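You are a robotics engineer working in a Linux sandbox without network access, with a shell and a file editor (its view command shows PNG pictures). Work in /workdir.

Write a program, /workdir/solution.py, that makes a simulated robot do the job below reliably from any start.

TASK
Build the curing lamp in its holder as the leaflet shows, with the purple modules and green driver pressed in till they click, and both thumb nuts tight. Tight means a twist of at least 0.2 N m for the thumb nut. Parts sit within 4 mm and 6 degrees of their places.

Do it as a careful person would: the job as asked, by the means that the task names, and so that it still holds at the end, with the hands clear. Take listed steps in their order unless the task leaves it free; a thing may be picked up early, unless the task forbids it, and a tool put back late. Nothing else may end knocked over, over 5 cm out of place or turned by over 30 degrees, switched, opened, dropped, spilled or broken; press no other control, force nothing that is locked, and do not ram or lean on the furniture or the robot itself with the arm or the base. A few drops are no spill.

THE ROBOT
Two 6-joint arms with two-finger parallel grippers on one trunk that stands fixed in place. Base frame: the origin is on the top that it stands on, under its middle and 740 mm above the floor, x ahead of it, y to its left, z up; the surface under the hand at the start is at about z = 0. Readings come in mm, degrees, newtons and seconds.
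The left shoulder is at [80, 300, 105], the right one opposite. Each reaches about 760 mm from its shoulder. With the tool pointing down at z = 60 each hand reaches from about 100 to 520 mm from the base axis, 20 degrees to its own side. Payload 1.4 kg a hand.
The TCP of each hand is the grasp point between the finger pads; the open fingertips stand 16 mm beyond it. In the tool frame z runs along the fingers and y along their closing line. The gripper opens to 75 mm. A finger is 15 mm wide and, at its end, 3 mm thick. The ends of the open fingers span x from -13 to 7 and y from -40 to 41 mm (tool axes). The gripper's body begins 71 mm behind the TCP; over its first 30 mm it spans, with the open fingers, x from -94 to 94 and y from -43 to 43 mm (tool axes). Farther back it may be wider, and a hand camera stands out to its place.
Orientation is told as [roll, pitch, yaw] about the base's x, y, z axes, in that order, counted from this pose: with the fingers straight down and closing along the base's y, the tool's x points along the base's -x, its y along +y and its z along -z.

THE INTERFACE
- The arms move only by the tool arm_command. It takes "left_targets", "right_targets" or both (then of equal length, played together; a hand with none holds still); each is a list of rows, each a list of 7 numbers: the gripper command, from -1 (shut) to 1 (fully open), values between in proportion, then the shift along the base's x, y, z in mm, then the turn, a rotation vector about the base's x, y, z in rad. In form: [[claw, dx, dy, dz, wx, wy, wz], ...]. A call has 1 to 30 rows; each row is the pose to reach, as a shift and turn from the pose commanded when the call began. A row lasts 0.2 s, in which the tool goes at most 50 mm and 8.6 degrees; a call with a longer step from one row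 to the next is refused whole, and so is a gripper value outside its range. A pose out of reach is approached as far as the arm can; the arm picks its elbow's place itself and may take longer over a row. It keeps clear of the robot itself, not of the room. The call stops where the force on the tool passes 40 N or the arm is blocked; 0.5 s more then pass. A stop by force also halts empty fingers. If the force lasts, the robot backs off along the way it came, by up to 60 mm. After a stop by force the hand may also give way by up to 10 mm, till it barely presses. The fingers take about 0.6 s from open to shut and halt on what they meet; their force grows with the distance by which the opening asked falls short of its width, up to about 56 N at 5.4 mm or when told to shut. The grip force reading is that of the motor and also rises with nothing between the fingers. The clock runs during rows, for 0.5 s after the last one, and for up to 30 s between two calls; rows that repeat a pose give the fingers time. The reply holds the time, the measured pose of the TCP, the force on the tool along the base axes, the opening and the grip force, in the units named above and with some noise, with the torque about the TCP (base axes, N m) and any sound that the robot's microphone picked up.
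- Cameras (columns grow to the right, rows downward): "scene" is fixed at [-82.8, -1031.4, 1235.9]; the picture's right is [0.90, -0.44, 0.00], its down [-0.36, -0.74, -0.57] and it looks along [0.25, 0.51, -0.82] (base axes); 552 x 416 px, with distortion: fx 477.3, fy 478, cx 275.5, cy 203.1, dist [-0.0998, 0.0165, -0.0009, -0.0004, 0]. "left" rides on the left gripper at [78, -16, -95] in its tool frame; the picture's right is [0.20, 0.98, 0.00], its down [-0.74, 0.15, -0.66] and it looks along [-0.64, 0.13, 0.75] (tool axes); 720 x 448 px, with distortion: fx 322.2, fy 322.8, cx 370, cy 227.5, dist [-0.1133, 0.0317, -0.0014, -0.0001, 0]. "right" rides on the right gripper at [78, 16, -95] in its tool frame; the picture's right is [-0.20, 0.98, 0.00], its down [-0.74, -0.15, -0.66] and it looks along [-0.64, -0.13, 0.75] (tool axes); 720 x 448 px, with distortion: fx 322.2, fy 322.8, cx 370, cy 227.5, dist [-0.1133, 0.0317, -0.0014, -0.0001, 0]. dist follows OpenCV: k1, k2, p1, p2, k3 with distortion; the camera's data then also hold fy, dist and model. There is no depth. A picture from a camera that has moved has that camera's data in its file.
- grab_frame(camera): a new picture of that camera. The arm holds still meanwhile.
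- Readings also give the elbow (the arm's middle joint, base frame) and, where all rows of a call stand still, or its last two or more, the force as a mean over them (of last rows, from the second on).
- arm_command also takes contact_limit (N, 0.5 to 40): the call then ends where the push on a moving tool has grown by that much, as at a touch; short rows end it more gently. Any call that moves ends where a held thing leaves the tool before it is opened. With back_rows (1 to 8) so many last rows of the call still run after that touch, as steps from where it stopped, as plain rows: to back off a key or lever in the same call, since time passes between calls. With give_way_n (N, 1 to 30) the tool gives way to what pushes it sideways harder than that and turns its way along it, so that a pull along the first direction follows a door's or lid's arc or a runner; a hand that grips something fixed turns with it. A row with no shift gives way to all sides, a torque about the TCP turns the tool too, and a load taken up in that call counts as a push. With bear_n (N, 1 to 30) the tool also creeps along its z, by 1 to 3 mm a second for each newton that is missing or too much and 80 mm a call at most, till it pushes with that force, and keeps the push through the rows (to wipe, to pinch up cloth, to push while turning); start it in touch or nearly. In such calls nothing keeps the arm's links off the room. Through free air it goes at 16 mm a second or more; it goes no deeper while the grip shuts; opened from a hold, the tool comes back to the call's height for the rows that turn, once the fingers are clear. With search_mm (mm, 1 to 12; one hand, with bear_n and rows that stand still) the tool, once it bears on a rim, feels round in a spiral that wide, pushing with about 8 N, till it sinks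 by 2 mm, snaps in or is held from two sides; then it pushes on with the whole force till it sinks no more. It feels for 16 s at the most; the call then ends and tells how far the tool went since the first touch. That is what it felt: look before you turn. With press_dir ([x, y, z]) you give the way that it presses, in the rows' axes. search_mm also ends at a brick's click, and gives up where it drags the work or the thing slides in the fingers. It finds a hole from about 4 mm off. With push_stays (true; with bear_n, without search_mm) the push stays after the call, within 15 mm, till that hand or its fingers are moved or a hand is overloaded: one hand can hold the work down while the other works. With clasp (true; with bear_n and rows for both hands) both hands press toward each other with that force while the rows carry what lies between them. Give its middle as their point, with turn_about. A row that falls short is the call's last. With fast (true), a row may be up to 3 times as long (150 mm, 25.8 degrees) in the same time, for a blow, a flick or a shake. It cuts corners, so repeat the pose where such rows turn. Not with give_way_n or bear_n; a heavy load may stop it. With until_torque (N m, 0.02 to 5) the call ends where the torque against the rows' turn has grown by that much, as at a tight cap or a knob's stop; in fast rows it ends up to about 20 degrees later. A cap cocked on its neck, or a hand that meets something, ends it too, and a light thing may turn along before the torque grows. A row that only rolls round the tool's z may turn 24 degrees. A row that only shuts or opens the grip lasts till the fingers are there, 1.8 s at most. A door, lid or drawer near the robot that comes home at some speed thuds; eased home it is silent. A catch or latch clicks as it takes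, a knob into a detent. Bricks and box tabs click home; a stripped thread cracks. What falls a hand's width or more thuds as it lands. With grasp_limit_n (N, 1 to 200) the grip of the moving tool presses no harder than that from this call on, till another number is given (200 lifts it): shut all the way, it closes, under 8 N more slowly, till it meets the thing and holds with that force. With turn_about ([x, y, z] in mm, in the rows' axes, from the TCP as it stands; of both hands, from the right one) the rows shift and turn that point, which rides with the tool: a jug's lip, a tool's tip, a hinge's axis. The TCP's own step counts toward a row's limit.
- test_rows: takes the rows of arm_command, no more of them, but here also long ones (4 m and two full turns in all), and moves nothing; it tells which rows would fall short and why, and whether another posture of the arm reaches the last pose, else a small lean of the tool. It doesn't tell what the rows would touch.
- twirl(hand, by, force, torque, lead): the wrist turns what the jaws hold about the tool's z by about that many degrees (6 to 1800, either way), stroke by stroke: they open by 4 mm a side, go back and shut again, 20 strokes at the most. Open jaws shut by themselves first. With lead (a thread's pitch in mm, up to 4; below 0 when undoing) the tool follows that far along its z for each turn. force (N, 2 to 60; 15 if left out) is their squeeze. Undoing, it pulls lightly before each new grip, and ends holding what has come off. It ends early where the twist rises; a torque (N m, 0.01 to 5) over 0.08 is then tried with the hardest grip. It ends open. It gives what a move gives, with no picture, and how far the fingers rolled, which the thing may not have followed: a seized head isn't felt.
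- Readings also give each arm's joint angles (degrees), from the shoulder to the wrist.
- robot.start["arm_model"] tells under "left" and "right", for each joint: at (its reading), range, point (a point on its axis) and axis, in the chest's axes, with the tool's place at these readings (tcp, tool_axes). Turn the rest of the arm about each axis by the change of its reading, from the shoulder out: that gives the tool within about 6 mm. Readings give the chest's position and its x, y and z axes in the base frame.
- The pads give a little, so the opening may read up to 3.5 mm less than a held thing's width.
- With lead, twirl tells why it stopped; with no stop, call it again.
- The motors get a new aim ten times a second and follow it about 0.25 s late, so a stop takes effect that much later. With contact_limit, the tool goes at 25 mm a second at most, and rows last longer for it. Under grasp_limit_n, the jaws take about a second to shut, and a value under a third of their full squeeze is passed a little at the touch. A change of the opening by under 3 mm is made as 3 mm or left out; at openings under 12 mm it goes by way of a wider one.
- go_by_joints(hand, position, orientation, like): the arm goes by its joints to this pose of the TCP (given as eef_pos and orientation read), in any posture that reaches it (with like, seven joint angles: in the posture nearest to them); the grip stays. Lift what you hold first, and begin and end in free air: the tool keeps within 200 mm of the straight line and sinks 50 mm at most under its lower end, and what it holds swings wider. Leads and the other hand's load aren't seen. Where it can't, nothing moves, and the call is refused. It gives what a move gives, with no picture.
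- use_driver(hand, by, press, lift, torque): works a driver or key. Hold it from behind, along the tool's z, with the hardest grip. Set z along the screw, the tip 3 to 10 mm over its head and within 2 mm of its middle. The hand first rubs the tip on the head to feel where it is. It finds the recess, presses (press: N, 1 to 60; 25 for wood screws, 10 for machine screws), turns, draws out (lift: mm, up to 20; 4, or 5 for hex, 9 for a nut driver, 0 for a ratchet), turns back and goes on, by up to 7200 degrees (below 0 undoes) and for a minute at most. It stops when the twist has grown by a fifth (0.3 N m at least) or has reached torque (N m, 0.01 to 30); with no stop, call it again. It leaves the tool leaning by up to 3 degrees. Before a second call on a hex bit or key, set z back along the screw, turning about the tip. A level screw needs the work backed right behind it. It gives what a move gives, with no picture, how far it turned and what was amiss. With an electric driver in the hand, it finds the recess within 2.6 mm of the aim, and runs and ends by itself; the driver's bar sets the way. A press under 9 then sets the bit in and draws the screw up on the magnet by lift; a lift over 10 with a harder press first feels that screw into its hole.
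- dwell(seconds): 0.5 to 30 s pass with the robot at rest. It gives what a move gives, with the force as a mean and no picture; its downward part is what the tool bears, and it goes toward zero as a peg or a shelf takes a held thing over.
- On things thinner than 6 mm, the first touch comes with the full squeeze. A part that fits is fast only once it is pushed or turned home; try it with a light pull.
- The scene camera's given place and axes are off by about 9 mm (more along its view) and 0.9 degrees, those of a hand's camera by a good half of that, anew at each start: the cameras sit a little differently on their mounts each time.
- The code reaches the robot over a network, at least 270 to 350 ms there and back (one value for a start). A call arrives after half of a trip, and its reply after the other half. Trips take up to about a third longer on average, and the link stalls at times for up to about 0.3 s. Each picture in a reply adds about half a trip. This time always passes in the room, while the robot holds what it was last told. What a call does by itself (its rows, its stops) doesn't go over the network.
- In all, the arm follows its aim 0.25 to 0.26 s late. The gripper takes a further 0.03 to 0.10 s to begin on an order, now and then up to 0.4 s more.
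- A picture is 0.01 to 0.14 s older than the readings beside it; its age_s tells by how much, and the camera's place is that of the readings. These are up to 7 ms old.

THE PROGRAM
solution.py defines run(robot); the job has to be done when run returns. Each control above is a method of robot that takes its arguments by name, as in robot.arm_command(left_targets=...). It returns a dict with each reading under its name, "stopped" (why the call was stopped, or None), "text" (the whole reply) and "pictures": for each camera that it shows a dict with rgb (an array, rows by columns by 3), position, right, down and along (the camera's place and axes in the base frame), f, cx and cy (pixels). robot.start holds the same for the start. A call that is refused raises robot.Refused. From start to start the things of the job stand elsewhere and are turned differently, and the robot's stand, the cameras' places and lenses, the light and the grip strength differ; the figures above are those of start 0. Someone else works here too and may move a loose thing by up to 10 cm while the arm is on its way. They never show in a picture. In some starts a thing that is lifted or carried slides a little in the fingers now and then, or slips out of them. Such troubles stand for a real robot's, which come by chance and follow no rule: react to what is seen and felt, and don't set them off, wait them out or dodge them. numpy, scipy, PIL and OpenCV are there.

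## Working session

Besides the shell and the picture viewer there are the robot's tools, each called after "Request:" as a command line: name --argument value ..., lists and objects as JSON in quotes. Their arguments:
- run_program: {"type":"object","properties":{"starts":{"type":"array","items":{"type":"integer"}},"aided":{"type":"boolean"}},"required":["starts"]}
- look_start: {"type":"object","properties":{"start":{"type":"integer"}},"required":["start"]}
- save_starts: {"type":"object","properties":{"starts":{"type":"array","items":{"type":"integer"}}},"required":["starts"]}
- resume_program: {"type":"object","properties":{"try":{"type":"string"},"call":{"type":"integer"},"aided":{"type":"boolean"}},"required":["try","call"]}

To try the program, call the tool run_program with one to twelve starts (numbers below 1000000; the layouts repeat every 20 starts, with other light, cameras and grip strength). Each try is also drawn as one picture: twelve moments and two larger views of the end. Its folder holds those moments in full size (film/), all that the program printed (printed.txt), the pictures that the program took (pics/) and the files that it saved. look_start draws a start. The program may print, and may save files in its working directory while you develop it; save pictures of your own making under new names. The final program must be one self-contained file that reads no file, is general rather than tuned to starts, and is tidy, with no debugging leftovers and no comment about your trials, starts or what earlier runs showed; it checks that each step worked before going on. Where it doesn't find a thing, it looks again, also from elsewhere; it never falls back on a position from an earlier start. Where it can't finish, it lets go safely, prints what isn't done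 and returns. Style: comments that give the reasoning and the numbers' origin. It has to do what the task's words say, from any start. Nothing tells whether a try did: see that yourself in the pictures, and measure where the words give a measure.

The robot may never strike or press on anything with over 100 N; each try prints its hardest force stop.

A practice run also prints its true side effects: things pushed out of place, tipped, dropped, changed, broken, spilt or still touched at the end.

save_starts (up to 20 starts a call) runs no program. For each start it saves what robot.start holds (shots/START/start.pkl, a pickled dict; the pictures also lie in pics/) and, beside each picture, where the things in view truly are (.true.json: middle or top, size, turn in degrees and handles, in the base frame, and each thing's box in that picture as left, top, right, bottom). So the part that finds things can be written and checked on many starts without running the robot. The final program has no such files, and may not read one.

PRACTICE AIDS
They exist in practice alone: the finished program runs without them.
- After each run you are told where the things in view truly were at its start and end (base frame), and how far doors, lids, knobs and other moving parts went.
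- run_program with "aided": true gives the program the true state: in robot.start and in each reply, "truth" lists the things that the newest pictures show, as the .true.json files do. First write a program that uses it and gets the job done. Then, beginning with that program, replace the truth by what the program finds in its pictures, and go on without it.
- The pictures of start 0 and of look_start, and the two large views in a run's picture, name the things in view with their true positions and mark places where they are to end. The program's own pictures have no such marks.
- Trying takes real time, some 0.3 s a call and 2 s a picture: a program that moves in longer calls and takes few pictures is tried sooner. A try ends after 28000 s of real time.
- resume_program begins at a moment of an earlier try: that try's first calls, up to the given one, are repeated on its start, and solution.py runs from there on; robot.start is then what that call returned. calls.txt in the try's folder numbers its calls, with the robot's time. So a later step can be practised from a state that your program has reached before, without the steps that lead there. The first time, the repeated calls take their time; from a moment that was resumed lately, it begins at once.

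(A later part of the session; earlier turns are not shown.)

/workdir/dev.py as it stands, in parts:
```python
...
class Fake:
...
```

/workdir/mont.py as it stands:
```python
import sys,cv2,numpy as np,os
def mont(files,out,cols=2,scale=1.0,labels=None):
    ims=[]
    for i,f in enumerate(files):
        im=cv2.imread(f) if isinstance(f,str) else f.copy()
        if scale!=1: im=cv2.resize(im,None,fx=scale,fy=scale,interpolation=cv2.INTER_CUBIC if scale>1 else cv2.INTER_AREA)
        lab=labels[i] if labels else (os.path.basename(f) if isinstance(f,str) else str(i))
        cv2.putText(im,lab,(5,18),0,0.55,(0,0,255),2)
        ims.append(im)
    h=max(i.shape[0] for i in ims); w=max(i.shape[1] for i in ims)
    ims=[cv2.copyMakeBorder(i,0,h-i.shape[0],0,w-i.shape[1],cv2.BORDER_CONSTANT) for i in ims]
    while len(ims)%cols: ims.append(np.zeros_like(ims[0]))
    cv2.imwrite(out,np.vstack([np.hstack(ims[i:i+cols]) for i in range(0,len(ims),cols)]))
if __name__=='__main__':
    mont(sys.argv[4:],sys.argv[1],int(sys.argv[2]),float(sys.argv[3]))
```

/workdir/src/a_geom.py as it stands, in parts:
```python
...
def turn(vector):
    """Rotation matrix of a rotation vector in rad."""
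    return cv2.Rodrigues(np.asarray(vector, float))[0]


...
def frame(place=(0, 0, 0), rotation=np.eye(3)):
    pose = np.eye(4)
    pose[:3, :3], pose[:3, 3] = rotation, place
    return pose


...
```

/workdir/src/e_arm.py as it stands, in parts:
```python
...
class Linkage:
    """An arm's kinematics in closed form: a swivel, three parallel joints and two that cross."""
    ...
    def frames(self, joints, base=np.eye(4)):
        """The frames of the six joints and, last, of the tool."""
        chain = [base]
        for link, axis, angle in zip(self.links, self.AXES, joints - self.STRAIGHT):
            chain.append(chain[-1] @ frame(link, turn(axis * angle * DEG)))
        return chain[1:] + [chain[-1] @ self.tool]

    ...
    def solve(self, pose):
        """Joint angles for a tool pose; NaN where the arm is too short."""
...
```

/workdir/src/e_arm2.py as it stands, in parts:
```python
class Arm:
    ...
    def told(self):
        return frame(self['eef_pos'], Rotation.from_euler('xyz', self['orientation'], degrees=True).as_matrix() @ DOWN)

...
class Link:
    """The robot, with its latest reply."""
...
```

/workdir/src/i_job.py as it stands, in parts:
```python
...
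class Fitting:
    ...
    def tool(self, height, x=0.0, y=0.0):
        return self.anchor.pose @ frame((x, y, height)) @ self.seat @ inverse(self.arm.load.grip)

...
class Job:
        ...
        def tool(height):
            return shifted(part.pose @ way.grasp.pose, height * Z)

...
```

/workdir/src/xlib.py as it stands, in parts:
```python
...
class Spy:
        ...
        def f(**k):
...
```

Request:
run_program --starts '[0,2,5,9]' --aided true

```text
start 0: the program ran to its end; ended at 454 s after 181 calls; force stops 0; side effects: none; picture: runs/019_start0/film.png
truly, at the start (base frame, mm): reflector middle [297.0, 132.0, 18.0], turned -109.0 degrees; reflector middle [275.0, 66.0, 18.0], turned -109.0 degrees; reflector middle [252.0, -1.0, 18.0], turned -109.0 degrees; lamp housing middle [345.0, 42.0, 32.0], turned -109.0 degrees; rod lens middle [322.0, -670.0, 22.0], turned 1.0 degrees; glare hood middle [393.0, -669.0, 16.0], turned -89.0 degrees; light module middle [234.0, 154.0, 11.0], turned -109.0 degrees; light module middle [211.0, 87.0, 11.0], turned -109.0 degrees; light module middle [189.0, 21.0, 11.0], turned -109.0 degrees; thumb nut middle [252.0, -677.0, 12.0], turned -89.0 degrees; thumb nut middle [254.0, -747.0, 12.0], turned -89.0 degrees; driver block middle [255.0, -597.0, 22.0], turned -89.0 degrees; finned lamp base middle [310.0, -300.0, 60.0], turned -90.0 degrees; leaflet middle [618.0, -400.0, 133.0], turned -76.0 degrees; kitting tray middle [282.0, 63.0, 7.0], turned -109.0 degrees; lens cradle middle [322.0, -670.0, 12.0], turned -89.0 degrees
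truly, at the end (base frame, mm): reflector middle [311.0, -235.0, 65.0], turned 176.0 degrees; reflector middle [311.0, -315.0, 65.0], turned 176.0 degrees; reflector middle [311.0, -275.0, 65.0], turned -172.0 degrees; lamp housing middle [345.0, 42.0, 32.0], turned -109.0 degrees; rod lens middle [322.0, -670.0, 22.0], turned 2.0 degrees; glare hood middle [393.0, -669.0, 16.0], turned -89.0 degrees; light module middle [311.0, -235.0, 53.0], turned 161.0 degrees; light module middle [311.0, -315.0, 53.0], turned -110.0 degrees; light module middle [311.0, -275.0, 53.0], turned -94.0 degrees; thumb nut middle [252.0, -677.0, 12.0], turned -89.0 degrees; thumb nut middle [254.0, -747.0, 12.0], turned -89.0 degrees; driver block middle [311.0, -400.0, 64.0], turned -90.0 degrees; finned lamp base middle [311.0, -300.0, 60.0], turned -90.0 degrees; lens cradle middle [322.0, -670.0, 12.0], turned -89.0 degrees; kitting tray middle [327.0, -670.0, 7.0], turned -89.0 degrees; leaflet middle [618.0, -400.0, 133.0], turned -76.0 degrees
Not done, as the housing is out of reach: housing, rod lens, hood, thumb nut, thumb nut
left 5 call 180 t 446.7 cpu 98

start 2: the program ran to its end; ended at 1213 s after 504 calls; force stops 0; side effects: none; picture: runs/019_start2/film.png
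truly, at the start (base frame, mm): reflector middle [331.0, 313.0, 18.0], turned -106.0 degrees; reflector middle [311.0, 246.0, 18.0], turned -106.0 degrees; lamp housing middle [382.0, 225.0, 32.0], turned -106.0 degrees; rod lens middle [307.0, -425.0, 22.0], turned -14.0 degrees; glare hood middle [376.0, -443.0, 16.0], turned -104.0 degrees; light module middle [267.0, 332.0, 11.0], turned -106.0 degrees; light module middle [247.0, 265.0, 11.0], turned -106.0 degrees; thumb nut middle [238.0, -413.0, 12.0], turned -104.0 degrees; thumb nut middle [221.0, -481.0, 12.0], turned -104.0 degrees; driver block middle [262.0, -337.0, 22.0], turned -104.0 degrees; kitting tray middle [319.0, 244.0, 7.0], turned -106.0 degrees; lens cradle middle [307.0, -425.0, 12.0], turned -104.0 degrees; kitting tray middle [312.0, -427.0, 7.0], turned -104.0 degrees; finned lamp base middle [310.0, -100.0, 60.0], turned -90.0 degrees; leaflet middle [629.0, -209.0, 133.0], turned -79.0 degrees
truly, at the end (base frame, mm): reflector middle [310.0, -74.0, 65.0], turned -167.0 degrees; reflector middle [311.0, -35.0, 65.0], turned -92.0 degrees; lamp housing middle [310.0, -75.0, 74.0], turned 90.0 degrees; rod lens middle [311.0, -76.0, 92.0], turned -177.0 degrees; glare hood middle [311.0, -74.0, 95.0], turned 90.0 degrees; thumb nut middle [311.0, 4.0, 115.0], turned 166.0 degrees; thumb nut middle [311.0, -152.0, 115.0], turned -115.0 degrees; driver block middle [311.0, -199.0, 64.0], turned 90.0 degrees; lens cradle middle [307.0, -425.0, 12.0], turned -104.0 degrees; kitting tray middle [312.0, -427.0, 7.0], turned -104.0 degrees; kitting tray middle [319.0, 244.0, 7.0], turned -106.0 degrees; finned lamp base middle [311.0, -99.0, 60.0], turned -90.0 degrees
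left 0 call 501 t 1204.7 cpu 134

start 5: the program ran to its end; ended at 85 s after 34 calls; force stops 0; side effects: none; picture: runs/019_start5/film.png
truly, at the start (base frame, mm): reflector middle [349.0, 441.0, 18.0], turned -93.0 degrees; reflector middle [346.0, 371.0, 18.0], turned -93.0 degrees; reflector middle [343.0, 302.0, 18.0], turned -93.0 degrees; lamp housing middle [420.0, 368.0, 32.0], turned -93.0 degrees; rod lens middle [287.0, -325.0, 22.0], turned -18.0 degrees; glare hood middle [354.0, -347.0, 16.0], turned -108.0 degrees; light module middle [282.0, 445.0, 11.0], turned -93.0 degrees; light module middle [279.0, 375.0, 11.0], turned -93.0 degrees; light module middle [276.0, 305.0, 11.0], turned -93.0 degrees; thumb nut middle [218.0, -308.0, 12.0], turned -108.0 degrees; thumb nut middle [197.0, -375.0, 12.0], turned -108.0 degrees; driver block middle [248.0, -234.0, 22.0], turned -108.0 degrees; kitting tray middle [354.0, 371.0, 7.0], turned -93.0 degrees; lens cradle middle [287.0, -325.0, 12.0], turned -108.0 degrees; kitting tray middle [291.0, -326.0, 7.0], turned -108.0 degrees; leaflet middle [600.0, -140.0, 133.0], turned -78.0 degrees
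truly, at the end (base frame, mm): reflector middle [346.0, 371.0, 18.0], turned -93.0 degrees; reflector middle [343.0, 302.0, 18.0], turned -93.0 degrees; lamp housing middle [420.0, 368.0, 32.0], turned -93.0 degrees; rod lens middle [287.0, -325.0, 22.0], turned -18.0 degrees; glare hood middle [354.0, -347.0, 16.0], turned -108.0 degrees; light module middle [282.0, 445.0, 11.0], turned -93.0 degrees; light module middle [279.0, 375.0, 11.0], turned -93.0 degrees; thumb nut middle [218.0, -308.0, 12.0], turned -108.0 degrees; thumb nut middle [197.0, -375.0, 12.0], turned -108.0 degrees; driver block middle [248.0, -234.0, 22.0], turned -108.0 degrees; lens cradle middle [287.0, -325.0, 12.0], turned -108.0 degrees; kitting tray middle [291.0, -326.0, 7.0], turned -108.0 degrees; kitting tray middle [354.0, 371.0, 7.0], turned -93.0 degrees
Not done, as the lamp base was not found: light module, light module, light module, driver, reflector, reflector, reflector, housing, rod lens, hood, thumb nut, thumb nut
left 12 call 33 t 82.2 cpu 5

start 9: the program ran to its end; ended at 412 s after 136 calls; force stops 0; side effects: none; picture: runs/019_start9/film.png
truly, at the start (base frame, mm): reflector middle [252.0, 121.0, 18.0], turned -103.0 degrees; reflector middle [235.0, 53.0, 18.0], turned -103.0 degrees; reflector middle [219.0, -16.0, 18.0], turned -103.0 degrees; lamp housing middle [308.0, 36.0, 32.0], turned -103.0 degrees; rod lens middle [280.0, -674.0, 22.0], turned 32.0 degrees; glare hood middle [340.0, -637.0, 16.0], turned -58.0 degrees; light module middle [186.0, 136.0, 11.0], turned -103.0 degrees; light module middle [170.0, 68.0, 11.0], turned -103.0 degrees; light module middle [154.0, 0.0, 11.0], turned -103.0 degrees; thumb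 nut middle [223.0, -715.0, 12.0], turned -58.0 degrees; thumb nut middle [260.0, -775.0, 12.0], turned -58.0 degrees; driver block middle [185.0, -645.0, 22.0], turned -58.0 degrees; finned lamp base middle [310.0, -300.0, 60.0], turned -90.0 degrees; leaflet middle [550.0, -192.0, 133.0], turned -90.0 degrees; kitting tray middle [243.0, 51.0, 7.0], turned -103.0 degrees; kitting tray middle [284.0, -672.0, 7.0], turned -58.0 degrees
truly, at the end (base frame, mm): reflector middle [252.0, 121.0, 18.0], turned -103.0 degrees; lamp housing middle [308.0, 36.0, 32.0], turned -103.0 degrees; rod lens middle [280.0, -674.0, 22.0], turned 32.0 degrees; glare hood middle [340.0, -637.0, 16.0], turned -58.0 degrees; light module middle [310.0, -235.0, 53.0], turned -178.0 degrees; light module middle [310.0, -315.0, 53.0], turned -103.0 degrees; thumb nut middle [223.0, -715.0, 12.0], turned -58.0 degrees; thumb nut middle [260.0, -775.0, 12.0], turned -58.0 degrees; driver block middle [185.0, -645.0, 22.0], turned -58.0 degrees; lens cradle middle [280.0, -674.0, 12.0], turned -58.0 degrees; kitting tray middle [284.0, -672.0, 7.0], turned -58.0 degrees; finned lamp base middle [310.0, -300.0, 60.0], turned -90.0 degrees
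Not done, as no driver was found: driver, reflector, reflector, reflector, housing, rod lens, hood, thumb nut, thumb nut
left 9 call 135 t 401.6 cpu 157
```

```bash
cd /workdir && cut -c1-150 runs/019_start2/say.txt | sed 's/np.float64//g' | head -150
```

```text
first right (0.98, 472)
cal 0.91 462 [-2.1 -2.  -2.6 -0.3  0.4 -0.2]
cal 0.94 493 [-4.1  4.1 -1.1  0.2  0.7 -0.2]
cal 0.93 159 [ 3.2  6.3  3.9  0.6 -0.6 -0.4]
cal 0.95 378 [ 0.1 -0.1 -0.5  0.3  0.1 -0.1]
first left (0.94, 441)
cal 0.93 426 [-2.8 -2.6  0.3 -0.2  0.4 -0.2]
cal 0.99 501 [2.2 2.9 2.4 0.1 0.4 0.3]
cal 0.92 464 [-0.1  0.6 -0.9 -0.4 -0.4  0. ]
cal 0.86 409 [ 1.   1.1 -0.2  0.1 -0.   0. ]
== light module left lean 0 cost 14.1 [261.5 308.3  11.4] known 15 call 23 t 53.5 cpu 67
refit 15 0.96 73 [17.9 12.  -4.8 -0.  -0.  -0. ] 6.7
refit 3 0.96 72 [ 1.2  1.  -0.7  0.   0.   0. ] 5.9
at grasp [ 0.5  0.7 -0.  -0.1  0.1  0.3]
grip 22.4 52.1
in hand 1.0 54 [ 0.2  0.  -0.2 -0.  -0.  -0. ] tip 8.0
in hand 1.0 54 [ 0.3 -0.1 -0.5 -0.   0.5  0. ] tip 7.5
lamp 0.42 61 [-0.5 -0.4  0.1 -0.  -0.  -0.1]
settled [-0.3 -0.9  6.2]
lower -2.8 [-0.3 -1.   5. ] [-0.5  0.5  1.6]
circle 3 [-0.5 -0.7  2.7]
lower -4 [-0.5 -0.7  2.8] [ 2.6 -1.6  4.2]
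circle 5.5 [-0.7 -0.5  2.4]
press 18 False [-0.5 -0.8  1.8] [ 3.4 -3.8  9.3]
press 24 False [-1.  -1.   1.6] [ 2.1 -1.5  9.8]
press 30 False [-1.  -0.9  1.2] [ 2.9 -1.1 12.4]
press 36 False [-0.8 -1.3  0.7] [ 2.7 -0.4 13. ]
press 42 False [-1.  -1.4  0.3] [ 1.   0.4 13.7]
== light module right lean 0 cost 15.0 [ 292.3 -121.4   48.2] known 15 call 49 t 146.8 cpu 73
refit 15 0.98 60 [-2.2 -1.6 -0.5  0.  -0.  -0. ] 47.7
refit 3 0.97 35 [ 1.1  0.4 -0.2 -0.1  0.   0. ] 47.5
at grasp [-1.  -0.1  0.4  0.  -0.  -0.1]
grip 22.5 51.9
in hand 0.62 34 [ 1.1  0.2 -1.9  0.1  0.4  0. ] tip 5.8
in hand 0.91 51 [-0.7 -0.2  0.9 -0.1  0.3  0. ] tip 6.7
lamp 0.96 200 [-0.1 -0.6 -0.3  0.  -0.  -0. ]
settled [-1.6 -0.5  5.3]
lower -3.7 [-0.3 -0.1  2.2] [-0.6 -1.   2.8]
press 18 False [-0.2  0.   1. ] [ 0.4  0.5 12.1]
press 24 True [ 0.4 -0.4 -0.3] [ 0.2  4.1 15.4]
lamp 0.94 270 [-0.2  0.7  0.6  0.  -0.   0. ]
seated 1.0 54 [ 0.  -0.1  0.2 -0.   0.1 -0. ] ('TRUE', [310.0, -115.0, 53.0], -122.0, 0, 46.0)
== light module left lean 0 cost 13.4 [215.7 194.9   4.9] known 15 call 73 t 201.0 cpu 78
refit 15 0.99 74 [-0.5 -1.1 -0.5 -0.  -0.1  0. ] 4.3
refit 3 0.97 73 [-0.1 -0.3  0.  -0.1  0.1  0. ] 4.4
at grasp [-0.4  0.  -0.6  0.1  0.   0. ]
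grip 22.4 51.8
in hand 1.0 55 [-0.1  0.1 -0.   0.   0.6 -0. ] tip 8.6
in hand 1.0 55 [ 0.4 -0.1 -0.6 -0.   0.5 -0. ] tip 8.0
lamp 0.3 65 [-0.5 -0.2 -0.1 -0.  -0.  -0.1]
settled [ 0.6 -0.4  5.7]
lower -3.3 [ 0.6 -0.4  4.7] [-0.5  1.1  0.8]
circle 3 [0.3 0.7 2.4]
press 18 False [0.2 0.2 1.4] [ 3.  -1.8  9.2]
press 24 False [-0.5 -0.3  1. ] [ 4.1 -1.5 11.1]
press 30 False [-0.7 -0.5  0.6] [ 1.8 -1.5 11.6]
press 36 False [-0.7 -0.5  0.1] [ 2.2 -0.7 13. ]
press 42 True [-1.3 -0.7 -0.8] [ 3.  -1.2 14.6]
lamp 0.95 254 [-1.1 -0.2 -0.1 -0.  -0.   0.2]
seated 1.0 70 [-0.1  0.2  0.   0.3  0.4  0. ] ('TRUE', [309.0, -76.0, 53.0], 43.0, 0, 46.0)
== light module left lean 0 cost 13.1 [235.1 262.7   5.3] known 14 call 102 t 270.8 cpu 82
refit 15 0.99 74 [-1.3  0.1 -0.3  0.1  0.   0. ] 5.0
refit 3 0.97 73 [0.4 0.9 0.3 0.1 0.  0. ] 5.3
at grasp [ 0.2 -0.  -0.5 -0.  -0.1  0. ]
grip 22.5 52.2
in hand 1.0 54 [ 0.2 -0.  -0.1 -0.   0.2  0. ] tip 8.4
in hand 1.0 54 [-0.1 -0.   0.1  0.   0.6  0. ] tip 8.5
lamp 0.38 71 [-0.   0.1 -0.4  0.   0.   0.1]
settled [-0.9  1.4  5.1]
lower -3.9 [0.2 0.2 4.3] [ 1.2 -2.7  5.4]
circle 3 [ 0.8 -1.9  4. ]
lower -4 [ 0.8 -1.8  3.9] [0.  0.5 2.6]
circle 5.5 [ 1.3 -1.9  3.8]
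lower -4 [ 0.4 -1.6  4. ] [ 0.1 -0.2  2.5]
in hand 1.0 54 [ 0.1 -0.  -0.1  0.  -0.1 -0. ] tip 8.4
lamp 0.39 84 [-0.1 -0.4  0.4 -0.  -0.   0.1]
settled [-0.4  0.3  5.8]
lower -3.2 [ 0.1 -0.5  3.7] [-0.9  0.7  3. ]
circle 3 [ 0.6 -1.2  3.6]
lower -4 [-0.2 -0.3  3.9] [ 1.5 -1.9  5. ]
circle 5.5 [ 1.3 -1.3  3.7]
lower -4 [ 0.3 -1.5  4. ] [ 0.5 -0.9  2. ]
caught 1.82 [ 0.5 -3.   4.1]
press 18 False [ 0.4 -2.9  3.2] [0.1 0.4 8.1]
press 24 False [ 0.8 -2.5  3. ] [ 1.1 -2.9 11.5]
press 30 False [ 1.  -2.9  2.6] [-0.3 -1.1 13.7]
press 36 False [ 1.3 -2.9  1.7] [-1.  -1.6 15.2]
press 42 False [ 2.5 -2.5  1. ] [-0.5 -1.4 17.2]
== light module right lean 0 cost 13.9 [292.6 -40.4  50. ] known 14 call 143 t 377.6 cpu 88
refit 15 0.64 48 [-3.   0.1 -0.3  0.  -0.  -0. ] 49.7
refit 3 0.59 45 [ 1.1 -0.4 -2.2  0.1 -0.   0. ] 47.5
at grasp [-0.4 -0.6 -0.2  0.1 -0.1  0.4]
grip 22.5 51.4
in hand 1.0 55 [-2.  -0.  -1.4 -0.1  9.5 -0. ] tip 6.6
in hand 1.0 55 [-0.3 -0.1  0.1 -0.1  0.6  0. ] tip 6.7
lamp 0.23 56 [ 0.8  0.3  0.3  0.   0.  -0.1]
settled [-0.3  0.8  5.5]
lower -3.5 [0.3 0.2 1.7] [1.1 1.  2.4]
press 18 False [0.7 0.1 0.4] [1.  1.7 9. ]
press 24 False [ 1.1  0.3 -0.2] [ 0.8  1.4 12.5]
press 30 False [ 1.2  0.4 -0.7] [ 1.4  0.  15.5]
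press 36 True [ 0.8 -0.  -1.9] [-0.2 -0.6 17.5]
lamp 0.93 209 [ 1.  -0.   0.3  0.   0.  -0.1]
seated 0.92 69 [-0.1 -0.1  0.3  0.1  0.2  0. ] ('TRUE', [309.0, -36.0, 53.0], 73.0, 0, 46.0)
== driver right lean 0 cost 9.5 [ 243.9 -342.1    4. ] known 14 call 170 t 437.6 cpu 93
refit 15 0.36 75 [ -3.8 -19.7   0.5   0.    0.1  -0.3] 4.5
== driver right lean 0 cost 9.4 [ 232.4 -370.2    4.3] known 14 call 173 t 444.9 cpu 94
refit 15 1.0 206 [-0.7 -1.   0.7 -0.   0.2 -0.1] 5.0
refit 3 1.0 206 [ 0.5  1.2 -0.2 -0.   0.2 -0.1] 4.8
at grasp [ 0.4 -0.6 -0.1  0.3 -0.1 -0. ]
grip 43.1 52.0
in hand 1.0 190 [-0.3  0.1  0.2 -0.1 -0.1  0. ] tip 16.2
in hand 1.0 190 [-0.   0.  -0.  -0.1  0.  -0.1] tip 16.2
lamp 0.88 296 [-0.2 -1.  -0.3  0.  -0.   0.1]
settled [0.  0.1 7.4]
lower -1.6 [-0.3 -0.4  0.7] [-2.2 -1.7  1.7]
press 18 False [-0.1 -0.8 -0.4] [ 1.2  2.1 12.6]
press 24 True [-0.2 -0.9 -1.7] [ 1.5  4.5 16.4]
lamp 0.89 345 [ 0.3 -0.1  0.   0.   0.  -0.1]
seated 1.0 189 [-0.5 -0.5  0.4 -0.4  0.7 -0.1] ('TRUE', [310.0, -201.0, 64.0], 90.0, 0, 46.0)
== reflector right lean 0 cost 10.0 [313.5  87.6   4.7] known 13 call 195 t 496.2 cpu 102
refit 15 0.17 23 [ 6.2 18.2 -1.9 -0.2 -0.1  0. ] 2.8
== reflector left lean 12 cost 12.4 [298.3 242.9   5.7] known 13 call 198 t 506.9 cpu 104
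refit 15 0.87 127 [ 0.8 -0.3 -1.1  0.   0.  -0. ] 4.6
refit 3 0.83 121 [-0.1  0.5  0.2  0.1 -0.   0. ] 4.8
at grasp [ 0.5 -0.3 -0.1 -0.  -0.   0.2]
grip 31.9 31.4
in hand 0.69 79 [-3.6  0.2  4.   0.1 -2.6 -0. ] tip 18.6
in hand 0.92 107 [ 2.8 -0.3 -3.9 -0.3  2.1  0.1] tip 15.5
lamp 0.87 260 [ 1.6  0.4  1.4 -0.1  0.1  0.2]
settled [ 0.3 -0.3 10.9]
lower 1.9 [-0.5  1.2  0. ] [ 2.9 -4.7  1.7]
lamp 0.9 282 [-0.6  0.8 -0.7  0.   0.  -0.1]
seated 0.89 130 [-0.3  0.4  0.1 -0.2  0.3  0. ] ('TRUE', [309.0, -115.0, 65.0], 103.0, 0, 51.0)
== reflector left lean 0 cost 11.1 [319.2 310.7   4.8] known 12 call 221 t 566.4 cpu 109
refit 15 0.83 121 [-1.3  0.7  0.5  0.   0.   0. ] 5.4
refit 3 0.88 128 [ 1.8 -0.1  0.6 -0.2 -0.  -0. ] 5.9
at grasp [ 0.1 -0.8 -0.3  0.1 -0.2  0.2]
grip 31.2 29.7
in hand 0.87 97 [ 0.1  0.1  0.   0.1  0.2 -0. ] tip 14.3
in hand 0.9 99 [-0.2  0.1  0.2  0.1  0.  -0. ] tip 14.5
lamp 0.62 125 [-1.   1.   0.2 -0.  -0.  -0.1]
settled [ 0.4  0.3 12.3]
lower 3.3 [-0.3 -0.4  5.4] [ 0.4 -0.2 -0.9]
lower -4 [-0.6  0.  -0.1] [-0.5  0.   1.3]
lamp 0.85 224 [-0.8  0.1 -0.6 -0.1 -0.   0.1]
seated 0.92 126 [-0.4 -0.7  0.1  0.2  0.3 -0. ] ('TRUE', [309.0, -76.0, 65.0], -166.0, 0, 51.0)
== reflector left lean 6 cost 10.6 [277.9 175.2   4.8] known 11 call 240 t 612.6 cpu 113
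refit 15 0.9 131 [-1.5  0.9 -0.4 -0.1  0.1 -0. ] 4.4
refit 3 0.89 129 [ 0.2  0.1 -0.   0.   0.1 -0. ] 4.3
```

```bash
cd /workdir && cut -c1-150 runs/019_start2/say.txt | sed 's/np.float64//g' | tail -n +157 | cut -c1-120
```

```text
lower 2.9 [0.6 0.1 1.7] [ 2.3 -2.6  0.9]
lamp 0.85 487 [ 0.   0.3 -0.3  0.   0.   0.1]
seated 0.87 117 [ 0.2 -0.7 -0.1  0.1 -0.3  0. ] ('TRUE', [309.0, -36.0, 65.0], -92.0, 0, 51.0)
== housing left lean 18 cost 13.5 [371.2 221.2   5.4] known 10 call 260 t 658.3 cpu 117
refit 15 0.86 266 [-1.8  1.2 -0.3  0.1  0.2 -0.1] 5.1
refit 3 0.85 217 [-0.4 -0.3  0.   0.1  0.2 -0.1] 5.1
at grasp [-0.4  0.3 -0.8  0.1 -0.1  0.1]
grip 49.7 52.5
in hand 0.8 179 [-0.9 -0.   0.  -0.2 -0.3  0. ] tip 17.6
in hand 0.71 163 [ 0.2  0.   0.1 -0.1 -1.3  0. ] tip 17.6
lamp 0.75 130 [ 0.5 -1.2  0.7  0.   0.   0.2]
settled [-0.2  1.3 66.6]
lower 57.6 [ 0.   1.  50.4] [ 4.1 -5.6 -0.4]
lower 36.4 [ 0.4  0.9 29.4] [ 3.5 -5.3 -0.8]
lower 15.4 [0.1 1.8 8.9] [ 3.9 -4.3 -1.5]
lower -4 [ 0.6  0.6 -0.3] [ 1.3 -2.2  0.3]
lamp 0.86 358 [ 0.1  0.3 -0.4  0.1  0.  -0. ]
seated 0.95 140 [ 0.1 -1.2 -0.6 -0.2 -0.1 -0.3] ('TRUE', [309.0, -77.0, 74.0], 90.0, 0, 46.0)
== rod lens right lean 0 cost 11.4 [ 288.2 -420.5   15.3] known 9 call 285 t 719.5 cpu 121
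refit 15 0.9 145 [-1.5 11.  -2.8  0.   0.   0.2] 12.4
refit 3 0.94 152 [-0.2 -1.2  1.6 -0.5 -0.  -0. ] 14.1
at grasp [ 0.2 -0.1  0.   0.  -0.1  0. ]
grip 19.0 52.4
in hand 0.96 100 [-0.8 -0.   0.1 -0.   0.4  0.1] tip 4.4
in hand 0.8 83 [ 0.   0.1 -0.7  0.   0.6  0.1] tip 3.7
lamp 0.79 199 [-1.5 -0.3 -0.3  0.  -0.1 -0.3]
settled [-0.7 -0.2 20.2]
lower 9.1 [-0.   1.  15.3] [-0.9 -0.8  1.5]
circle 3 [ 0.3  1.1 14.9]
lower 0.9 [ 0.4  1.  10.6] [-0.4  1.1  3.3]
circle 5.5 [-0.2  1.  11.1]
lower -2.9 [-1.   0.8 10.5] [-0.4  0.4  4.8]
in hand 0.8 82 [ 0.7 -0.1  1.  -0.  -5.5  0.4] tip 4.8
lamp 0.7 141 [ 0.  -0.4 -0.4  0.  -0.  -0.3]
settled [-0.5  0.2 20.3]
lower 8.0 [ 0.5  1.3 16. ] [1.8 0.9 3.2]
circle 3 [ 0.6  0.9 16.3]
lower 2.3 [ 0.3  0.7 11.5] [ 0.9 -0.3  3. ]
circle 5.5 [ 0.1 -1.3  9.9]
lower -4 [-0.  -3.   2.2] [1.8 1.9 3. ]
lamp 0.86 257 [-1.  -1.  -0.2  0.  -0.   0.3]
seated 0.9 124 [ 0.3 -1.9  0.9 -1.6  0.1  0.1] ('TRUE', [309.0, -78.0, 92.0], -179.0, 90, 82.0)
== hood right lean 0 cost 9.1 [ 355.4 -450.5    4.6] known 8 call 323 t 832.1 cpu 125
refit 15 0.98 316 [-0.5 -1.2  1.3 -0.2  0.6  0. ] 5.9
refit 3 0.85 243 [ 0.4  0.8  0.4  0.   0.7 -0.1] 6.3
at grasp [-0.2  0.3 -0.9  0.1 -0.   0.1]
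grip 49.6 51.9
in hand 0.88 214 [ 0.2 -0.1  0.3 -0.4 -0.1 -0.2] tip 8.3
in hand 0.94 228 [ 0.1  0.  -0.1  0.   0.  -0. ] tip 8.2
lamp 0.82 142 [ 1.5  0.1  0.1 -0.   0.1 -0.2]
settled [ 0.2 -0.2 24.5]
lower 15.5 [-0.4 -0.1 14.8] [ 0.8  0.5 -0.4]
lower 0.8 [-0.   0.6  0.9] [1.  0.6 0. ]
lamp 0.74 100 [-0.3  0.1 -0.1 -0.  -0.   0.3]
seated 0.88 235 [-0.1  0.7  0.6 -0.2  0.2 -0.1] ('TRUE', [310.0, -75.0, 95.0], 90.0, 0, 83.0)
== thumb nut right lean 0 cost 8.7 [ 201.  -485.7    3.7] known 7 call 346 t 887.2 cpu 129
refit 15 0.98 59 [-2.1 -1.2  1.6  0.  -0.   0. ] 5.3
refit 3 1.0 60 [-0.1  0.4  0.6 -0.   0.  -0. ] 5.9
at grasp [ 0.2 -0.3  0.3  0.1 -0.   0.1]
grip 25.2 51.7
in hand 1.0 40 [ 0.5 -0.1  0.6 -0.  -0.8  0. ] tip 7.1
in hand 0.29 12 [-7.2 -0.1  7.6 -0.   0.2 -0. ] tip 14.8
lamp 0.92 492 [ 0.5  0.   0.1 -0.1  0.  -0. ]
settled [-0.3 -0.1  4.3]
on stud [-0.5  0.3 -0.6] [2.8 2.1 5.8]
caught 1.34 [-0.1 -0.  -0.9]
started 200 [-1.2  2.1 -1.5] [-0.1 -0.1  0.1]
lamp 0.84 296 [-1.7  2.3 -0.3 -0.  -0.1 -0.1]
seated 0.72 43 [ 0.2  0.3 -0.1 -0.4  0.  -0. ] ('TRUE', [309.0, -154.0, 120.0], 151.0, 0, 112.0)
stroke right 0 245 call 369 t 935.4 cpu 131
turned 0.08 [ 1.1 -1.   0.9] 25.3 ('TRUE', [310.0, -154.0, 119.0], -90.0, 0, 111.0)
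turned 0.08 [ 3.2 -0.4  1.5] 25.2 ('TRUE', [310.0, -153.0, 119.0], 29.0, 0, 111.0)
turned 0.05 [4.2 1.9 3.4] 25.1 ('TRUE', [310.0, -153.0, 118.0], 146.0, 0, 110.0)
turned 0.05 [4.5 1.  1.7] 24.8 ('TRUE', [310.0, -153.0, 117.0], -97.0, 0, 109.0)
turned 0.06 [ 1.1 -0.5 -0.9] 24.6 ('TRUE', [310.0, -153.0, 117.0], 21.0, 0, 109.0)
turned 0.08 [ 0.9 -1.   0.5] 24.6 ('TRUE', [310.0, -152.0, 116.0], 141.0, 0, 108.0)
turned 0.18 [ 0.3 -2.  -0.6] 24.6 ('TRUE', [310.0, -152.0, 115.0], -98.0, 0, 107.0)
tight 0.11 0.18 ('TRUE', [310.0, -152.0, 115.0], -101.0, 0, 107.0)
tight 0.19 0.26 ('TRUE', [310.0, -152.0, 115.0], -105.0, 0, 107.0)
tight 0.25 0.32 ('TRUE', [310.0, -152.0, 115.0], -110.0, 0, 107.0)
tight 0.33 0.4 ('TRUE', [310.0, -152.0, 115.0], -114.0, 0, 107.0)
== thumb nut right lean 6 cost 9.6 [ 217.7 -419.6    3.9] known 6 call 419 t 1035.8 cpu 132
refit 15 0.95 57 [ 1.2  0.   0.6 -0.  -0.  -0. ] 4.5
refit 3 0.92 55 [-0.8  0.5  0.6 -0.1  0.  -0. ] 5.1
at grasp [-0.5  1.1  0.1 -0.1  0.  -0.3]
grip 25.2 51.7
in hand 0.9 36 [ 0.2 -0.1 -0.1 -0.  -0.4  0. ] tip 7.6
in hand 0.72 28 [-0.5 -0.   1.   0.  -0.7 -0. ] tip 8.5
lamp 0.5 107 [ 1.5  1.3  0.7  0.   0.1 -0.2]
settled [-0.1 -0.   6.2]
on stud [ 0.4 -0.5 -0.8] [-1.8 -2.5  0. ]
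caught 0.44 [ 0.3 -0.4 -0.7]
started 125 [-1.4 -0.1 -0.8] [-0.2  0.1  0.1]
lamp 0.61 132 [-1.   0.1 -0.1 -0.  -0.   0.3]
seated 0.38 23 [-0.3  0.  -0.1 -0.2 -0.1  0. ] ('TRUE', [310.0, 4.0, 120.0], 151.0, 0, 112.0)
stroke left 6 240 call 443 t 1085.4 cpu 133
turned 0.05 [0.2 1.  1.6] 25.1 ('TRUE', [310.0, 4.0, 120.0], -86.0, 0, 112.0)
turned 0.05 [ 3.6 -3.   0.9] 25.1 ('TRUE', [310.0, 4.0, 119.0], 60.0, 0, 111.0)
turned 0.03 [ 5.1 -6.   2.7] 25.5 ('TRUE', [310.0, 4.0, 118.0], -156.0, 0, 110.0)
turned 0.06 [ 4.7 -4.1  2.3] 25.5 ('TRUE', [310.0, 4.0, 118.0], -19.0, 0, 110.0)
turned 0.05 [ 1.6 -1.7  0.3] 25.1 ('TRUE', [310.0, 4.0, 117.0], 121.0, 0, 109.0)
turned 0.07 [ 2.  -1.1  0.1] 25.1 ('TRUE', [310.0, 4.0, 117.0], -90.0, 0, 109.0)
turned 0.08 [-1.   1.5 -0.8] 25.1 ('TRUE', [310.0, 4.0, 116.0], 60.0, 0, 108.0)
turned 0.08 [-1.1  3.2 -0.2] 25.1 ('TRUE', [310.0, 4.0, 115.0], -151.0, 0, 107.0)
turned 0.2 [ 2.5 -3.1  2.3] 25.3 ('TRUE', [310.0, 4.0, 115.0], 171.0, 0, 107.0)
tight 0.15 0.2 ('TRUE', [311.0, 4.0, 115.0], 171.0, 0, 107.0)
tight 0.3 0.35 ('TRUE', [311.0, 4.0, 115.0], 169.0, 0, 107.0)
tight 0.32 0.38 ('TRUE', [311.0, 4.0, 115.0], 166.0, 0, 107.0)
```

```bash
cd /workdir && cat > t8.py <<'E'
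from dev import *
def chain(run):
    L=pickle.load(open(run+'/log.pkl','rb'));link=Link(Fake(L[0][1]));C={a.side:a.told() for a in link.arms};out=[];load=None
    for l in L[1:]:
        if l[0]=='pic': load=l[3]['load']
        if l[0]!='call' or l[2]!='arm_command': continue
        r=l[4];link.reply=r
        for a in link.arms:
            rows=l[3].get(a.side+'_targets')
            if not rows: continue
            if r['stopped']: return out
            w=rows[-1];C[a.side]=frame(C[a.side][:3,3]+w[1:4],turn(w[4:])@C[a.side][:3,:3])
            qc,q=a.linkage.solve(C[a.side]),a.linkage.solve(a.told())
            *links,tool=a.linkage.frames(q)
            ax=np.array([f[:3,:3]@x for f,x in zip(links,Linkage.AXES)]);lev=np.array([np.cross(x,tool[:3,3]-f[:3,3]) for f,x in zip(links,ax)])/1000
            tau=lev@np.array(a['contact_force'])+ax@np.array(a['moment'])
            out.append(dict(side=a.side,call=l[1],dq=qc-q,tau=tau,F=np.array(a['contact_force']),load=load[0] if load and a['grip_force']>10 else None,n=len(rows),lev=lev,z=tool[2,3]))
    return out
if __name__=='__main__':
  for run in ('runs/019_start2','runs/019_start0','runs/019_start9'):
    O=chain(run)
    for side in('right','left'):
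        D=np.array([o['dq'] for o in O if o['side']==side]);T=np.array([o['tau'] for o in O if o['side']==side])
        P=[np.polyfit(D[:,j],-T[:,j],1) for j in range(6)]
        print(run,side,len(D),'K',np.array([p[0] for p in P]).round(3),'off deg',np.array([-p[1]/p[0] for p in P]),'res',np.array([np.std(np.polyval(p,D[:,j])+T[:,j]) for j,p in enumerate(P)]))
    for k in {o['load'] for o in O}:
        F=np.array([o['F'] for o in O if o['load']==k and o['n']==9]);
        if len(F): print('   ',k,len(F),F.mean(0),F.std(0))
E
python t8.py; grep -v -e '^lower' -e '^press' -e '^at grasp' -e '^grip' runs/019_start0/say.txt | cut -c1-120 | sed -n '1,12p;$p'; cat runs/019_start5/say.txt;  grep -v -e '^lower' -e '^press' -e '^at grasp' -e '^grip' runs/019_start9/say.txt | cut -c1-120 | sed -n '1,12p;$p'
```

```text
runs/019_start2 right 195 K [ 0.75  0.89  1.34 -0.11  0.13  0.06] off deg [ 0.09 -0.22  0.03  0.43  0.09 -0.24] res [0.24 0.73 0.69 0.57 0.14 0.09]
runs/019_start2 left 201 K [-0.01  0.19  0.17 -0.08  0.04  0.  ] off deg [-8.65 -1.01 -2.47  0.54 -0.41  1.36] res [0.3  1.47 1.34 0.8  0.12 0.13]
    None 34 [-0.04  0.06  0.05] [1.   0.86 0.88]
    hood 3 [ 0.67  0.27 -0.57] [0.82 1.16 0.47]
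    rod lens 6 [-0.1  -0.12 -1.13] [0.31 0.97 0.99]
    light module 16 [0.39 0.38 0.2 ] [1.39 1.51 0.89]
    housing 3 [-1.77  3.7  -5.  ] [0.17 0.99 0.51]
    driver 1 [0.2 0.3 0.3] [0. 0. 0.]
    thumb nut 8 [-0.25 -0.39 -0.01] [1.41 1.35 2.41]
    reflector 8 [ 0.92 -0.51 -0.05] [0.97 1.63 0.96]
runs/019_start0 right 128 K [0.4  1.11 1.3  0.01 0.14 0.1 ] off deg [ 0.06 -0.03 -0.14 -0.37  0.02  0.06] res [0.21 0.6  0.69 0.5  0.12 0.08]
runs/019_start0 left 7 K [ 3.24 -1.2   1.36 -0.11 -0.12  0.22] off deg [ 0.02 -0.19  0.13 -3.1   0.04 -0.32] res [0.32 0.48 1.34 1.11 0.13 0.11]
    None 22 [ 0.23 -0.24 -0.04] [1.29 2.77 0.84]
    light module 9 [ 0.16  0.07 -0.62] [0.93 0.43 0.65]
    driver 3 [-0.37 -0.   -1.23] [0.82 0.65 0.75]
    reflector 9 [ 0.46  0.28 -0.32] [0.88 0.52 0.59]
runs/019_start9 right 71 K [0.24 1.   1.26 0.05 0.13 0.03] off deg [ 0.13  0.07 -0.06  1.11  0.    0.14] res [0.23 0.7  0.66 0.48 0.15 0.08]
runs/019_start9 left 18 K [-0.28 -0.43  1.15  0.53  0.29 -0.05] off deg [ 0.17 -0.04  0.04  0.1   0.11  0.12] res [0.13 0.28 0.92 0.9  0.11 0.09]
    None 8 [ 0.49 -0.42  0.86] [1.05 1.85 1.32]
    light module 9 [0.09 0.22 0.17] [1.1  0.47 0.73]
first right (0.97, 519)
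cal 0.92 464 [ 3.2 -6.6 -2.8 -0.5  1.1 -0.1]
cal 0.91 314 [-0.2 -0.3  1.2 -0.1 -0.1 -0.1]
cal 0.91 192 [-0.4 -0.9  0.6  0.1 -0.1 -0.4]
cal 0.92 448 [-0.7  0.1  0.1  0.   0.3 -0.2]
first left (0.93, 475)
cal 0.84 303 [ 1.4 -0.3 -2.2  0.3 -0.2 -0.5]
cal 0.95 463 [-2.7 -1.4  2.2 -0.3  0.  -0.2]
cal 0.81 393 [-2.4  0.5 -1.8  0.3 -0.3 -0. ]
cal 0.76 109 [ 0.3  1.   0.6  0.4  0.3 -0.1]
== light module right lean 0 cost 11.9 [208.7  85.4   4.9] known 15 call 22 t 49.7 cpu 60
refit 15 0.97 74 [ 0.5  1.3 -0.   0.  -0.1 -0. ] 4.9
== housing right lean 0 cost inf [341.7  39.8   5.6] known 10 call 180 t 446.7 cpu 98
first right None
first right None
first right None
first right None
first right None
first left None
first left None
first left None
first left None
first left None
first right None
first right None
first right None
first right None
first right None
first right (0.99, 529)
cal 0.94 473 [ 1.5 -3.8 -2.3 -0.5  0.3 -0.3]
cal 0.91 364 [-1.1 -1.9  0.7 -0.2 -0.  -0.1]
cal 0.88 208 [ 0.1 -1.8  1.1 -0.   0.4 -0.1]
cal 0.92 451 [-0.7  0.  -0.8 -0.1  0.3 -0. ]
first left (0.93, 466)
cal 0.86 300 [-7.2 -4.3 -2.5 -0.1  0.3 -0.4]
cal 0.93 461 [-2.6  0.4  0.6  0.   0.  -0. ]
cal 0.83 408 [-5.2 -3.7 -0.5 -0.2 -0.1 -0.1]
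cal 0.74 86 [-1.3  0.3 -0.3  0.3  0.4 -0.2]
== light module right lean 0 cost 11.9 [169.   65.9   4.6] known 13 call 22 t 51.2 cpu 62
refit 15 1.0 75 [ 0.8 -0.6  0.9  0.2 -0.1 -0. ] 5.5
seated 1.0 58 [-0.2 -0.1 -0.1 -0.1  0.3 -0. ] ('TRUE', [310.0, -235.0, 53.0], -178.0, 0, 46.0)
```

```bash
cd /workdir && python - <<'E'
from t8 import *
np.set_printoptions(precision=2,suppress=True,linewidth=200)
O=chain('runs/019_start0')
for o in [o for o in O if o['side']=='right'][8:34]: print(o['call'],o['n'],o['dq'],o['tau'],o['lev']@o['F'],o['F'])
O=chain('runs/019_start2')
for o in [o for o in O if o['side']=='left'][5:28]: print(o['call'],o['n'],o['dq'],o['tau'],o['F'])
E
```

```text
27 3 [ 0.03  0.34 -0.32  0.25  0.    0.11] [ 0.01 -0.44 -0.79 -0.54  0.01 -0.02] [-0.01 -0.5  -0.84 -0.59  0.01 -0.  ] [0.9 2.4 0.8]
29 3 [ 0.07  0.4  -0.62  0.2  -0.01  0.05] [-0.23  0.12  0.01 -0.09  0.07  0.02] [-0.19  0.15  0.04 -0.06  0.08 -0.02] [ 0.5  0.  -0.4]
30 9 [ 0.05  0.03 -0.21 -0.05 -0.01  0.03] [ 0.42  0.45  1.05  0.84 -0.19  0.04] [ 0.41  0.47  1.07  0.86 -0.17  0.05] [-2.2 -3.1 -0.5]
31 9 [ 0.16  0.04 -0.16  0.07  0.03  0.07] [ 0.08  0.95  2.03  1.61 -0.04  0.05] [ 0.11  0.94  2.03  1.6  -0.05  0.02] [-2.6 -6.3 -1.1]
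32 9 [ 0.13 -0.3   0.18 -0.19  0.15  0.17] [ 0.18  0.15  0.08 -0.05 -0.12  0.05] [ 0.21  0.2   0.13 -0.   -0.08  0.02] [-0.5  0.1 -0.5]
33 2 [ 0.09 -0.27  0.13 -0.17  0.15  0.14] [-0.04  0.02  0.23  0.23  0.06 -0.03] [-0.06  0.04  0.24  0.25  0.03 -0.01] [-0.2 -1.   0.1]
35 24 [-0.07  0.13  0.45 -0.09  0.33 -0.03] [ 0.16 -0.66 -0.84  0.03  0.02  0.  ] [ 0.18 -0.78 -0.96 -0.09  0.04 -0.01] [0.5 0.7 3.4]
37 9 [-0.08 -0.17 -0.22  0.1   0.06  0.08] [ 0.1   0.   -0.16 -0.1  -0.07 -0.04] [ 0.08 -0.04 -0.21 -0.15 -0.03 -0.02] [0.6 0.3 0.1]
38 9 [-0.02 -0.07 -0.04 -0.1   0.04  0.07] [ 0.2   0.02 -0.21 -0.24 -0.15  0.02] [ 0.24  0.04 -0.19 -0.22 -0.15 -0.02] [ 0.8  0.9 -0.3]
39 9 [ 0.03  0.02 -0.27  0.03  0.09  0.07] [-0.03  0.4   0.72  0.24 -0.08  0.08] [ 0.    0.42  0.74  0.26 -0.11  0.05] [-1.2  0.1 -1.7]
40 8 [-0.03  0.05  0.66 -0.93 -0.08 -0.09] [ 0.07 -0.59 -0.77 -0.02  0.04  0.02] [ 0.11 -0.68 -0.86 -0.11  0.07 -0.02] [0.6 0.4 2.9]
41 3 [-0.19  1.79  2.21 -3.27 -0.41 -0.24] [ 0.72 -2.98 -3.51 -0.13  0.03 -0.03] [ 0.72 -3.08 -3.61 -0.23  0.14 -0.04] [ 1.3  2.8 13.4]
42 2 [-0.26  2.56  2.64 -4.16 -0.44 -0.31] [ 0.55 -3.68 -3.96  0.35  0.27 -0.03] [ 0.53 -3.96 -4.23  0.08  0.42 -0.01] [ 0.2  2.1 17.5]
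43 3 [-0.24  0.86 -0.52  0.26 -0.45 -0.19] [-0.05  0.11  0.88  0.87 -0.19  0.2 ] [ 0.02 -0.05  0.72  0.72 -0.07  0.13] [-3.   0.3  0.7]
44 2 [-0.16  0.9  -0.54  0.28 -0.36 -0.01] [ 0.15  0.17  0.6   0.43 -0.15  0.1 ] [ 0.17  0.13  0.55  0.38 -0.17  0.08] [-1.7  0.8 -0.3]
45 2 [-0.08 -0.57 -0.56  0.52 -0.    0.02] [ 0.09  0.13 -0.01 -0.12 -0.1   0.01] [ 0.11  0.11 -0.03 -0.14 -0.08 -0.01] [ 0.5  0.4 -0.5]
47 21 [-0.08  0.62 -0.07  0.05  0.28  0.04] [-0.25 -0.47 -0.85 -0.41  0.11 -0.05] [-0.26 -0.54 -0.92 -0.48  0.13 -0.04] [1.5 1.8 1.5]
49 4 [ 0.09  0.73  0.16 -0.18  0.28  0.3 ] [-0.21 -0.56 -0.06  0.37  0.08 -0.04] [-0.22 -0.59 -0.08  0.35  0.11 -0.03] [ 0.2 -1.3  2. ]
50 3 [ 0.06  0.48 -0.47 -0.    0.15  0.18] [ 0.08 -0.08 -0.08  0.   -0.06  0.07] [ 0.13 -0.11 -0.12 -0.03 -0.06  0.02] [-0.3  0.3  0.3]
52 3 [ 0.06  0.2  -0.08  0.09  0.15  0.08] [ 0.1  -0.39 -0.29  0.01 -0.06  0.01] [ 0.1  -0.41 -0.31 -0.01 -0.05  0.01] [-0.2  0.3  1.2]
53 9 [ 0.03  0.02 -0.16  0.14  0.04 -0.05] [-0.03 -0.27 -0.49 -0.29  0.03 -0.01] [-0.03 -0.25 -0.47 -0.27  0.02 -0.01] [0.5 1.1 0.5]
54 9 [ 0.01 -0.07 -0.21 -0.12  0.05 -0.05] [-0.18 -0.5  -1.33 -0.86  0.12 -0.08] [-0.22 -0.56 -1.39 -0.92  0.11 -0.04] [2.  3.5 0.8]
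55 9 [ 0.   -0.13 -0.28  0.16 -0.01 -0.06] [ 0.02 -0.43 -1.5  -1.1   0.   -0.05] [-0.02 -0.46 -1.52 -1.13  0.01 -0.01] [1.7 4.4 0.3]
56 2 [ 0.02 -0.16 -0.16 -0.04 -0.02 -0.14] [ 0.24 -0.3  -0.52 -0.23 -0.14  0.04] [ 0.25 -0.36 -0.58 -0.29 -0.12  0.03] [-0.2  1.5  0.8]
58 22 [ 0.02  0.62  0.33 -0.45  0.21  0.15] [-0.29 -0.21 -0.11  0.19  0.26 -0.03] [-0.32 -0.28 -0.19  0.12  0.26 -0.  ] [-0.1 -1.3  1.3]
60 9 [ 0.08 -0.01 -0.21 -0.02  0.13  0.2 ] [-0.03  0.05  0.27  0.17 -0.06  0.04] [-0.03  0.07  0.29  0.2  -0.01  0.03] [-0.8 -0.2 -0.2]
22 6 [ 0.27 -0.13  0.49 -0.55 -0.43 -0.38] [-0.07 -0.29 -0.73 -0.22  0.07  0.03] [ 1.  -0.6  2.3]
24 30 [-0.23  0.1  -0.08  0.18  0.34 -0.23] [-0.04 -0.3  -0.89 -0.4   0.11 -0.11] [ 2.  -0.2  1.9]
25 2 [-0.23  1.09 -0.08 -0.35  0.32 -0.13] [ 0.1  -0.19 -0.14  0.19 -0.05  0.02] [-0.6  0.4  1.4]
27 4 [-0.07  0.29  0.37 -0.3   0.15 -0.07] [-0.08 -0.27 -0.32  0.04  0.08 -0.02] [ 0.1 -0.4  1.5]
28 3 [ 0.05 -0.08  0.2  -0.35  0.21 -0.04] [-0.04 -0.17 -0.18  0.    0.07 -0.  ] [ 0.  -0.2  0.8]
30 3 [-0.1  -0.04  0.01 -0.17 -0.09 -0.29] [-0.26  0.21  0.53  0.3   0.14  0.01] [-0.7 -1.4 -0.5]
31 2 [ 0.    0.03  0.02 -0.1  -0.07 -0.19] [ 0.09  0.   -0.09 -0.1  -0.04  0.01] [ 0.2  0.5 -0.2]
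33 27 [-0.13  0.55 -0.34 -0.15 -0.08 -0.15] [-0.11  0.57  1.28  1.22 -0.08  0.16] [-2.7  4.1 -1. ]
35 9 [-0.01  0.23 -0.41  0.06  0.05  0.08] [-0.38  0.52  0.86  0.7   0.08  0.13] [-2.1  2.1 -1. ]
36 9 [-0.08 -0.04 -0.46  0.15  0.08 -0.08] [ 0.39  0.21  0.27  0.22 -0.12 -0.01] [ 0.3  1.  -0.3]
37 9 [ 0.09 -0.36  0.39 -0.35  0.17 -0.08] [ 0.02  0.24  0.34  0.25 -0.03  0.05] [-0.5  1.  -0.5]
38 8 [ 0.03  0.52  0.53 -0.57  0.04 -0.02] [-0.09 -0.76 -0.33  0.09  0.1   0.03] [-0.5  0.5  1.6]
39 28 [-0.08  0.95 -0.79  0.45  0.18 -0.16] [ 0.14 -0.76 -0.24  0.21 -0.04  0.04] [-0.3  1.1  1.7]
40 8 [-0.    0.42  0.51 -0.62  0.18 -0.06] [ 0.72 -2.06 -1.78 -0.8  -0.1  -0.14] [ 2.6 -1.6  4.2]
41 28 [-0.08  0.43  0.59 -0.72  0.15 -0.38] [-0.27  0.7   2.28  2.28 -0.02  0.37] [-5.3  8.1 -1. ]
42 3 [-0.09  1.71  1.13 -1.55  0.14 -0.21] [ 0.56 -4.3  -3.55 -1.31  0.23 -0.28] [ 3.4 -3.8  9.3]
43 2 [-0.08  2.38  1.21 -1.87 -0.12 -0.16] [ 0.57 -4.46 -3.15 -0.72  0.16 -0.18] [ 2.1 -1.5  9.8]
44 2 [-0.07  2.91  1.55 -2.42 -0.1  -0.13] [ 0.96 -5.67 -3.93 -0.85  0.12 -0.16] [ 2.9 -1.1 12.4]
45 2 [-0.08  3.17  2.31 -3.23 -0.13 -0.23] [ 1.11 -5.95 -3.98 -0.73  0.08 -0.19] [ 2.7 -0.4 13. ]
46 2 [-0.11  3.49  3.01 -4.11 -0.19 -0.25] [ 0.54 -6.21 -3.81 -0.36  0.29 -0.09] [ 1.   0.4 13.7]
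47 3 [-0.09  1.15 -1.16  0.69 -0.22 -0.21] [-0.3   1.48  2.4   1.86 -0.09  0.34] [-4.3  6.4 -2.8]
48 2 [-0.14  1.14 -1.11  0.69 -0.31 -0.25] [ 0.14  0.33  0.99  0.95 -0.08  0.12] [-1.8  3.6 -0.5]
49 2 [-0.13  0.96 -1.5   0.76  0.09  0.01] [-0.68  1.27  2.08  1.82 -0.01  0.38] [-4.7  5.7 -2.9]
```

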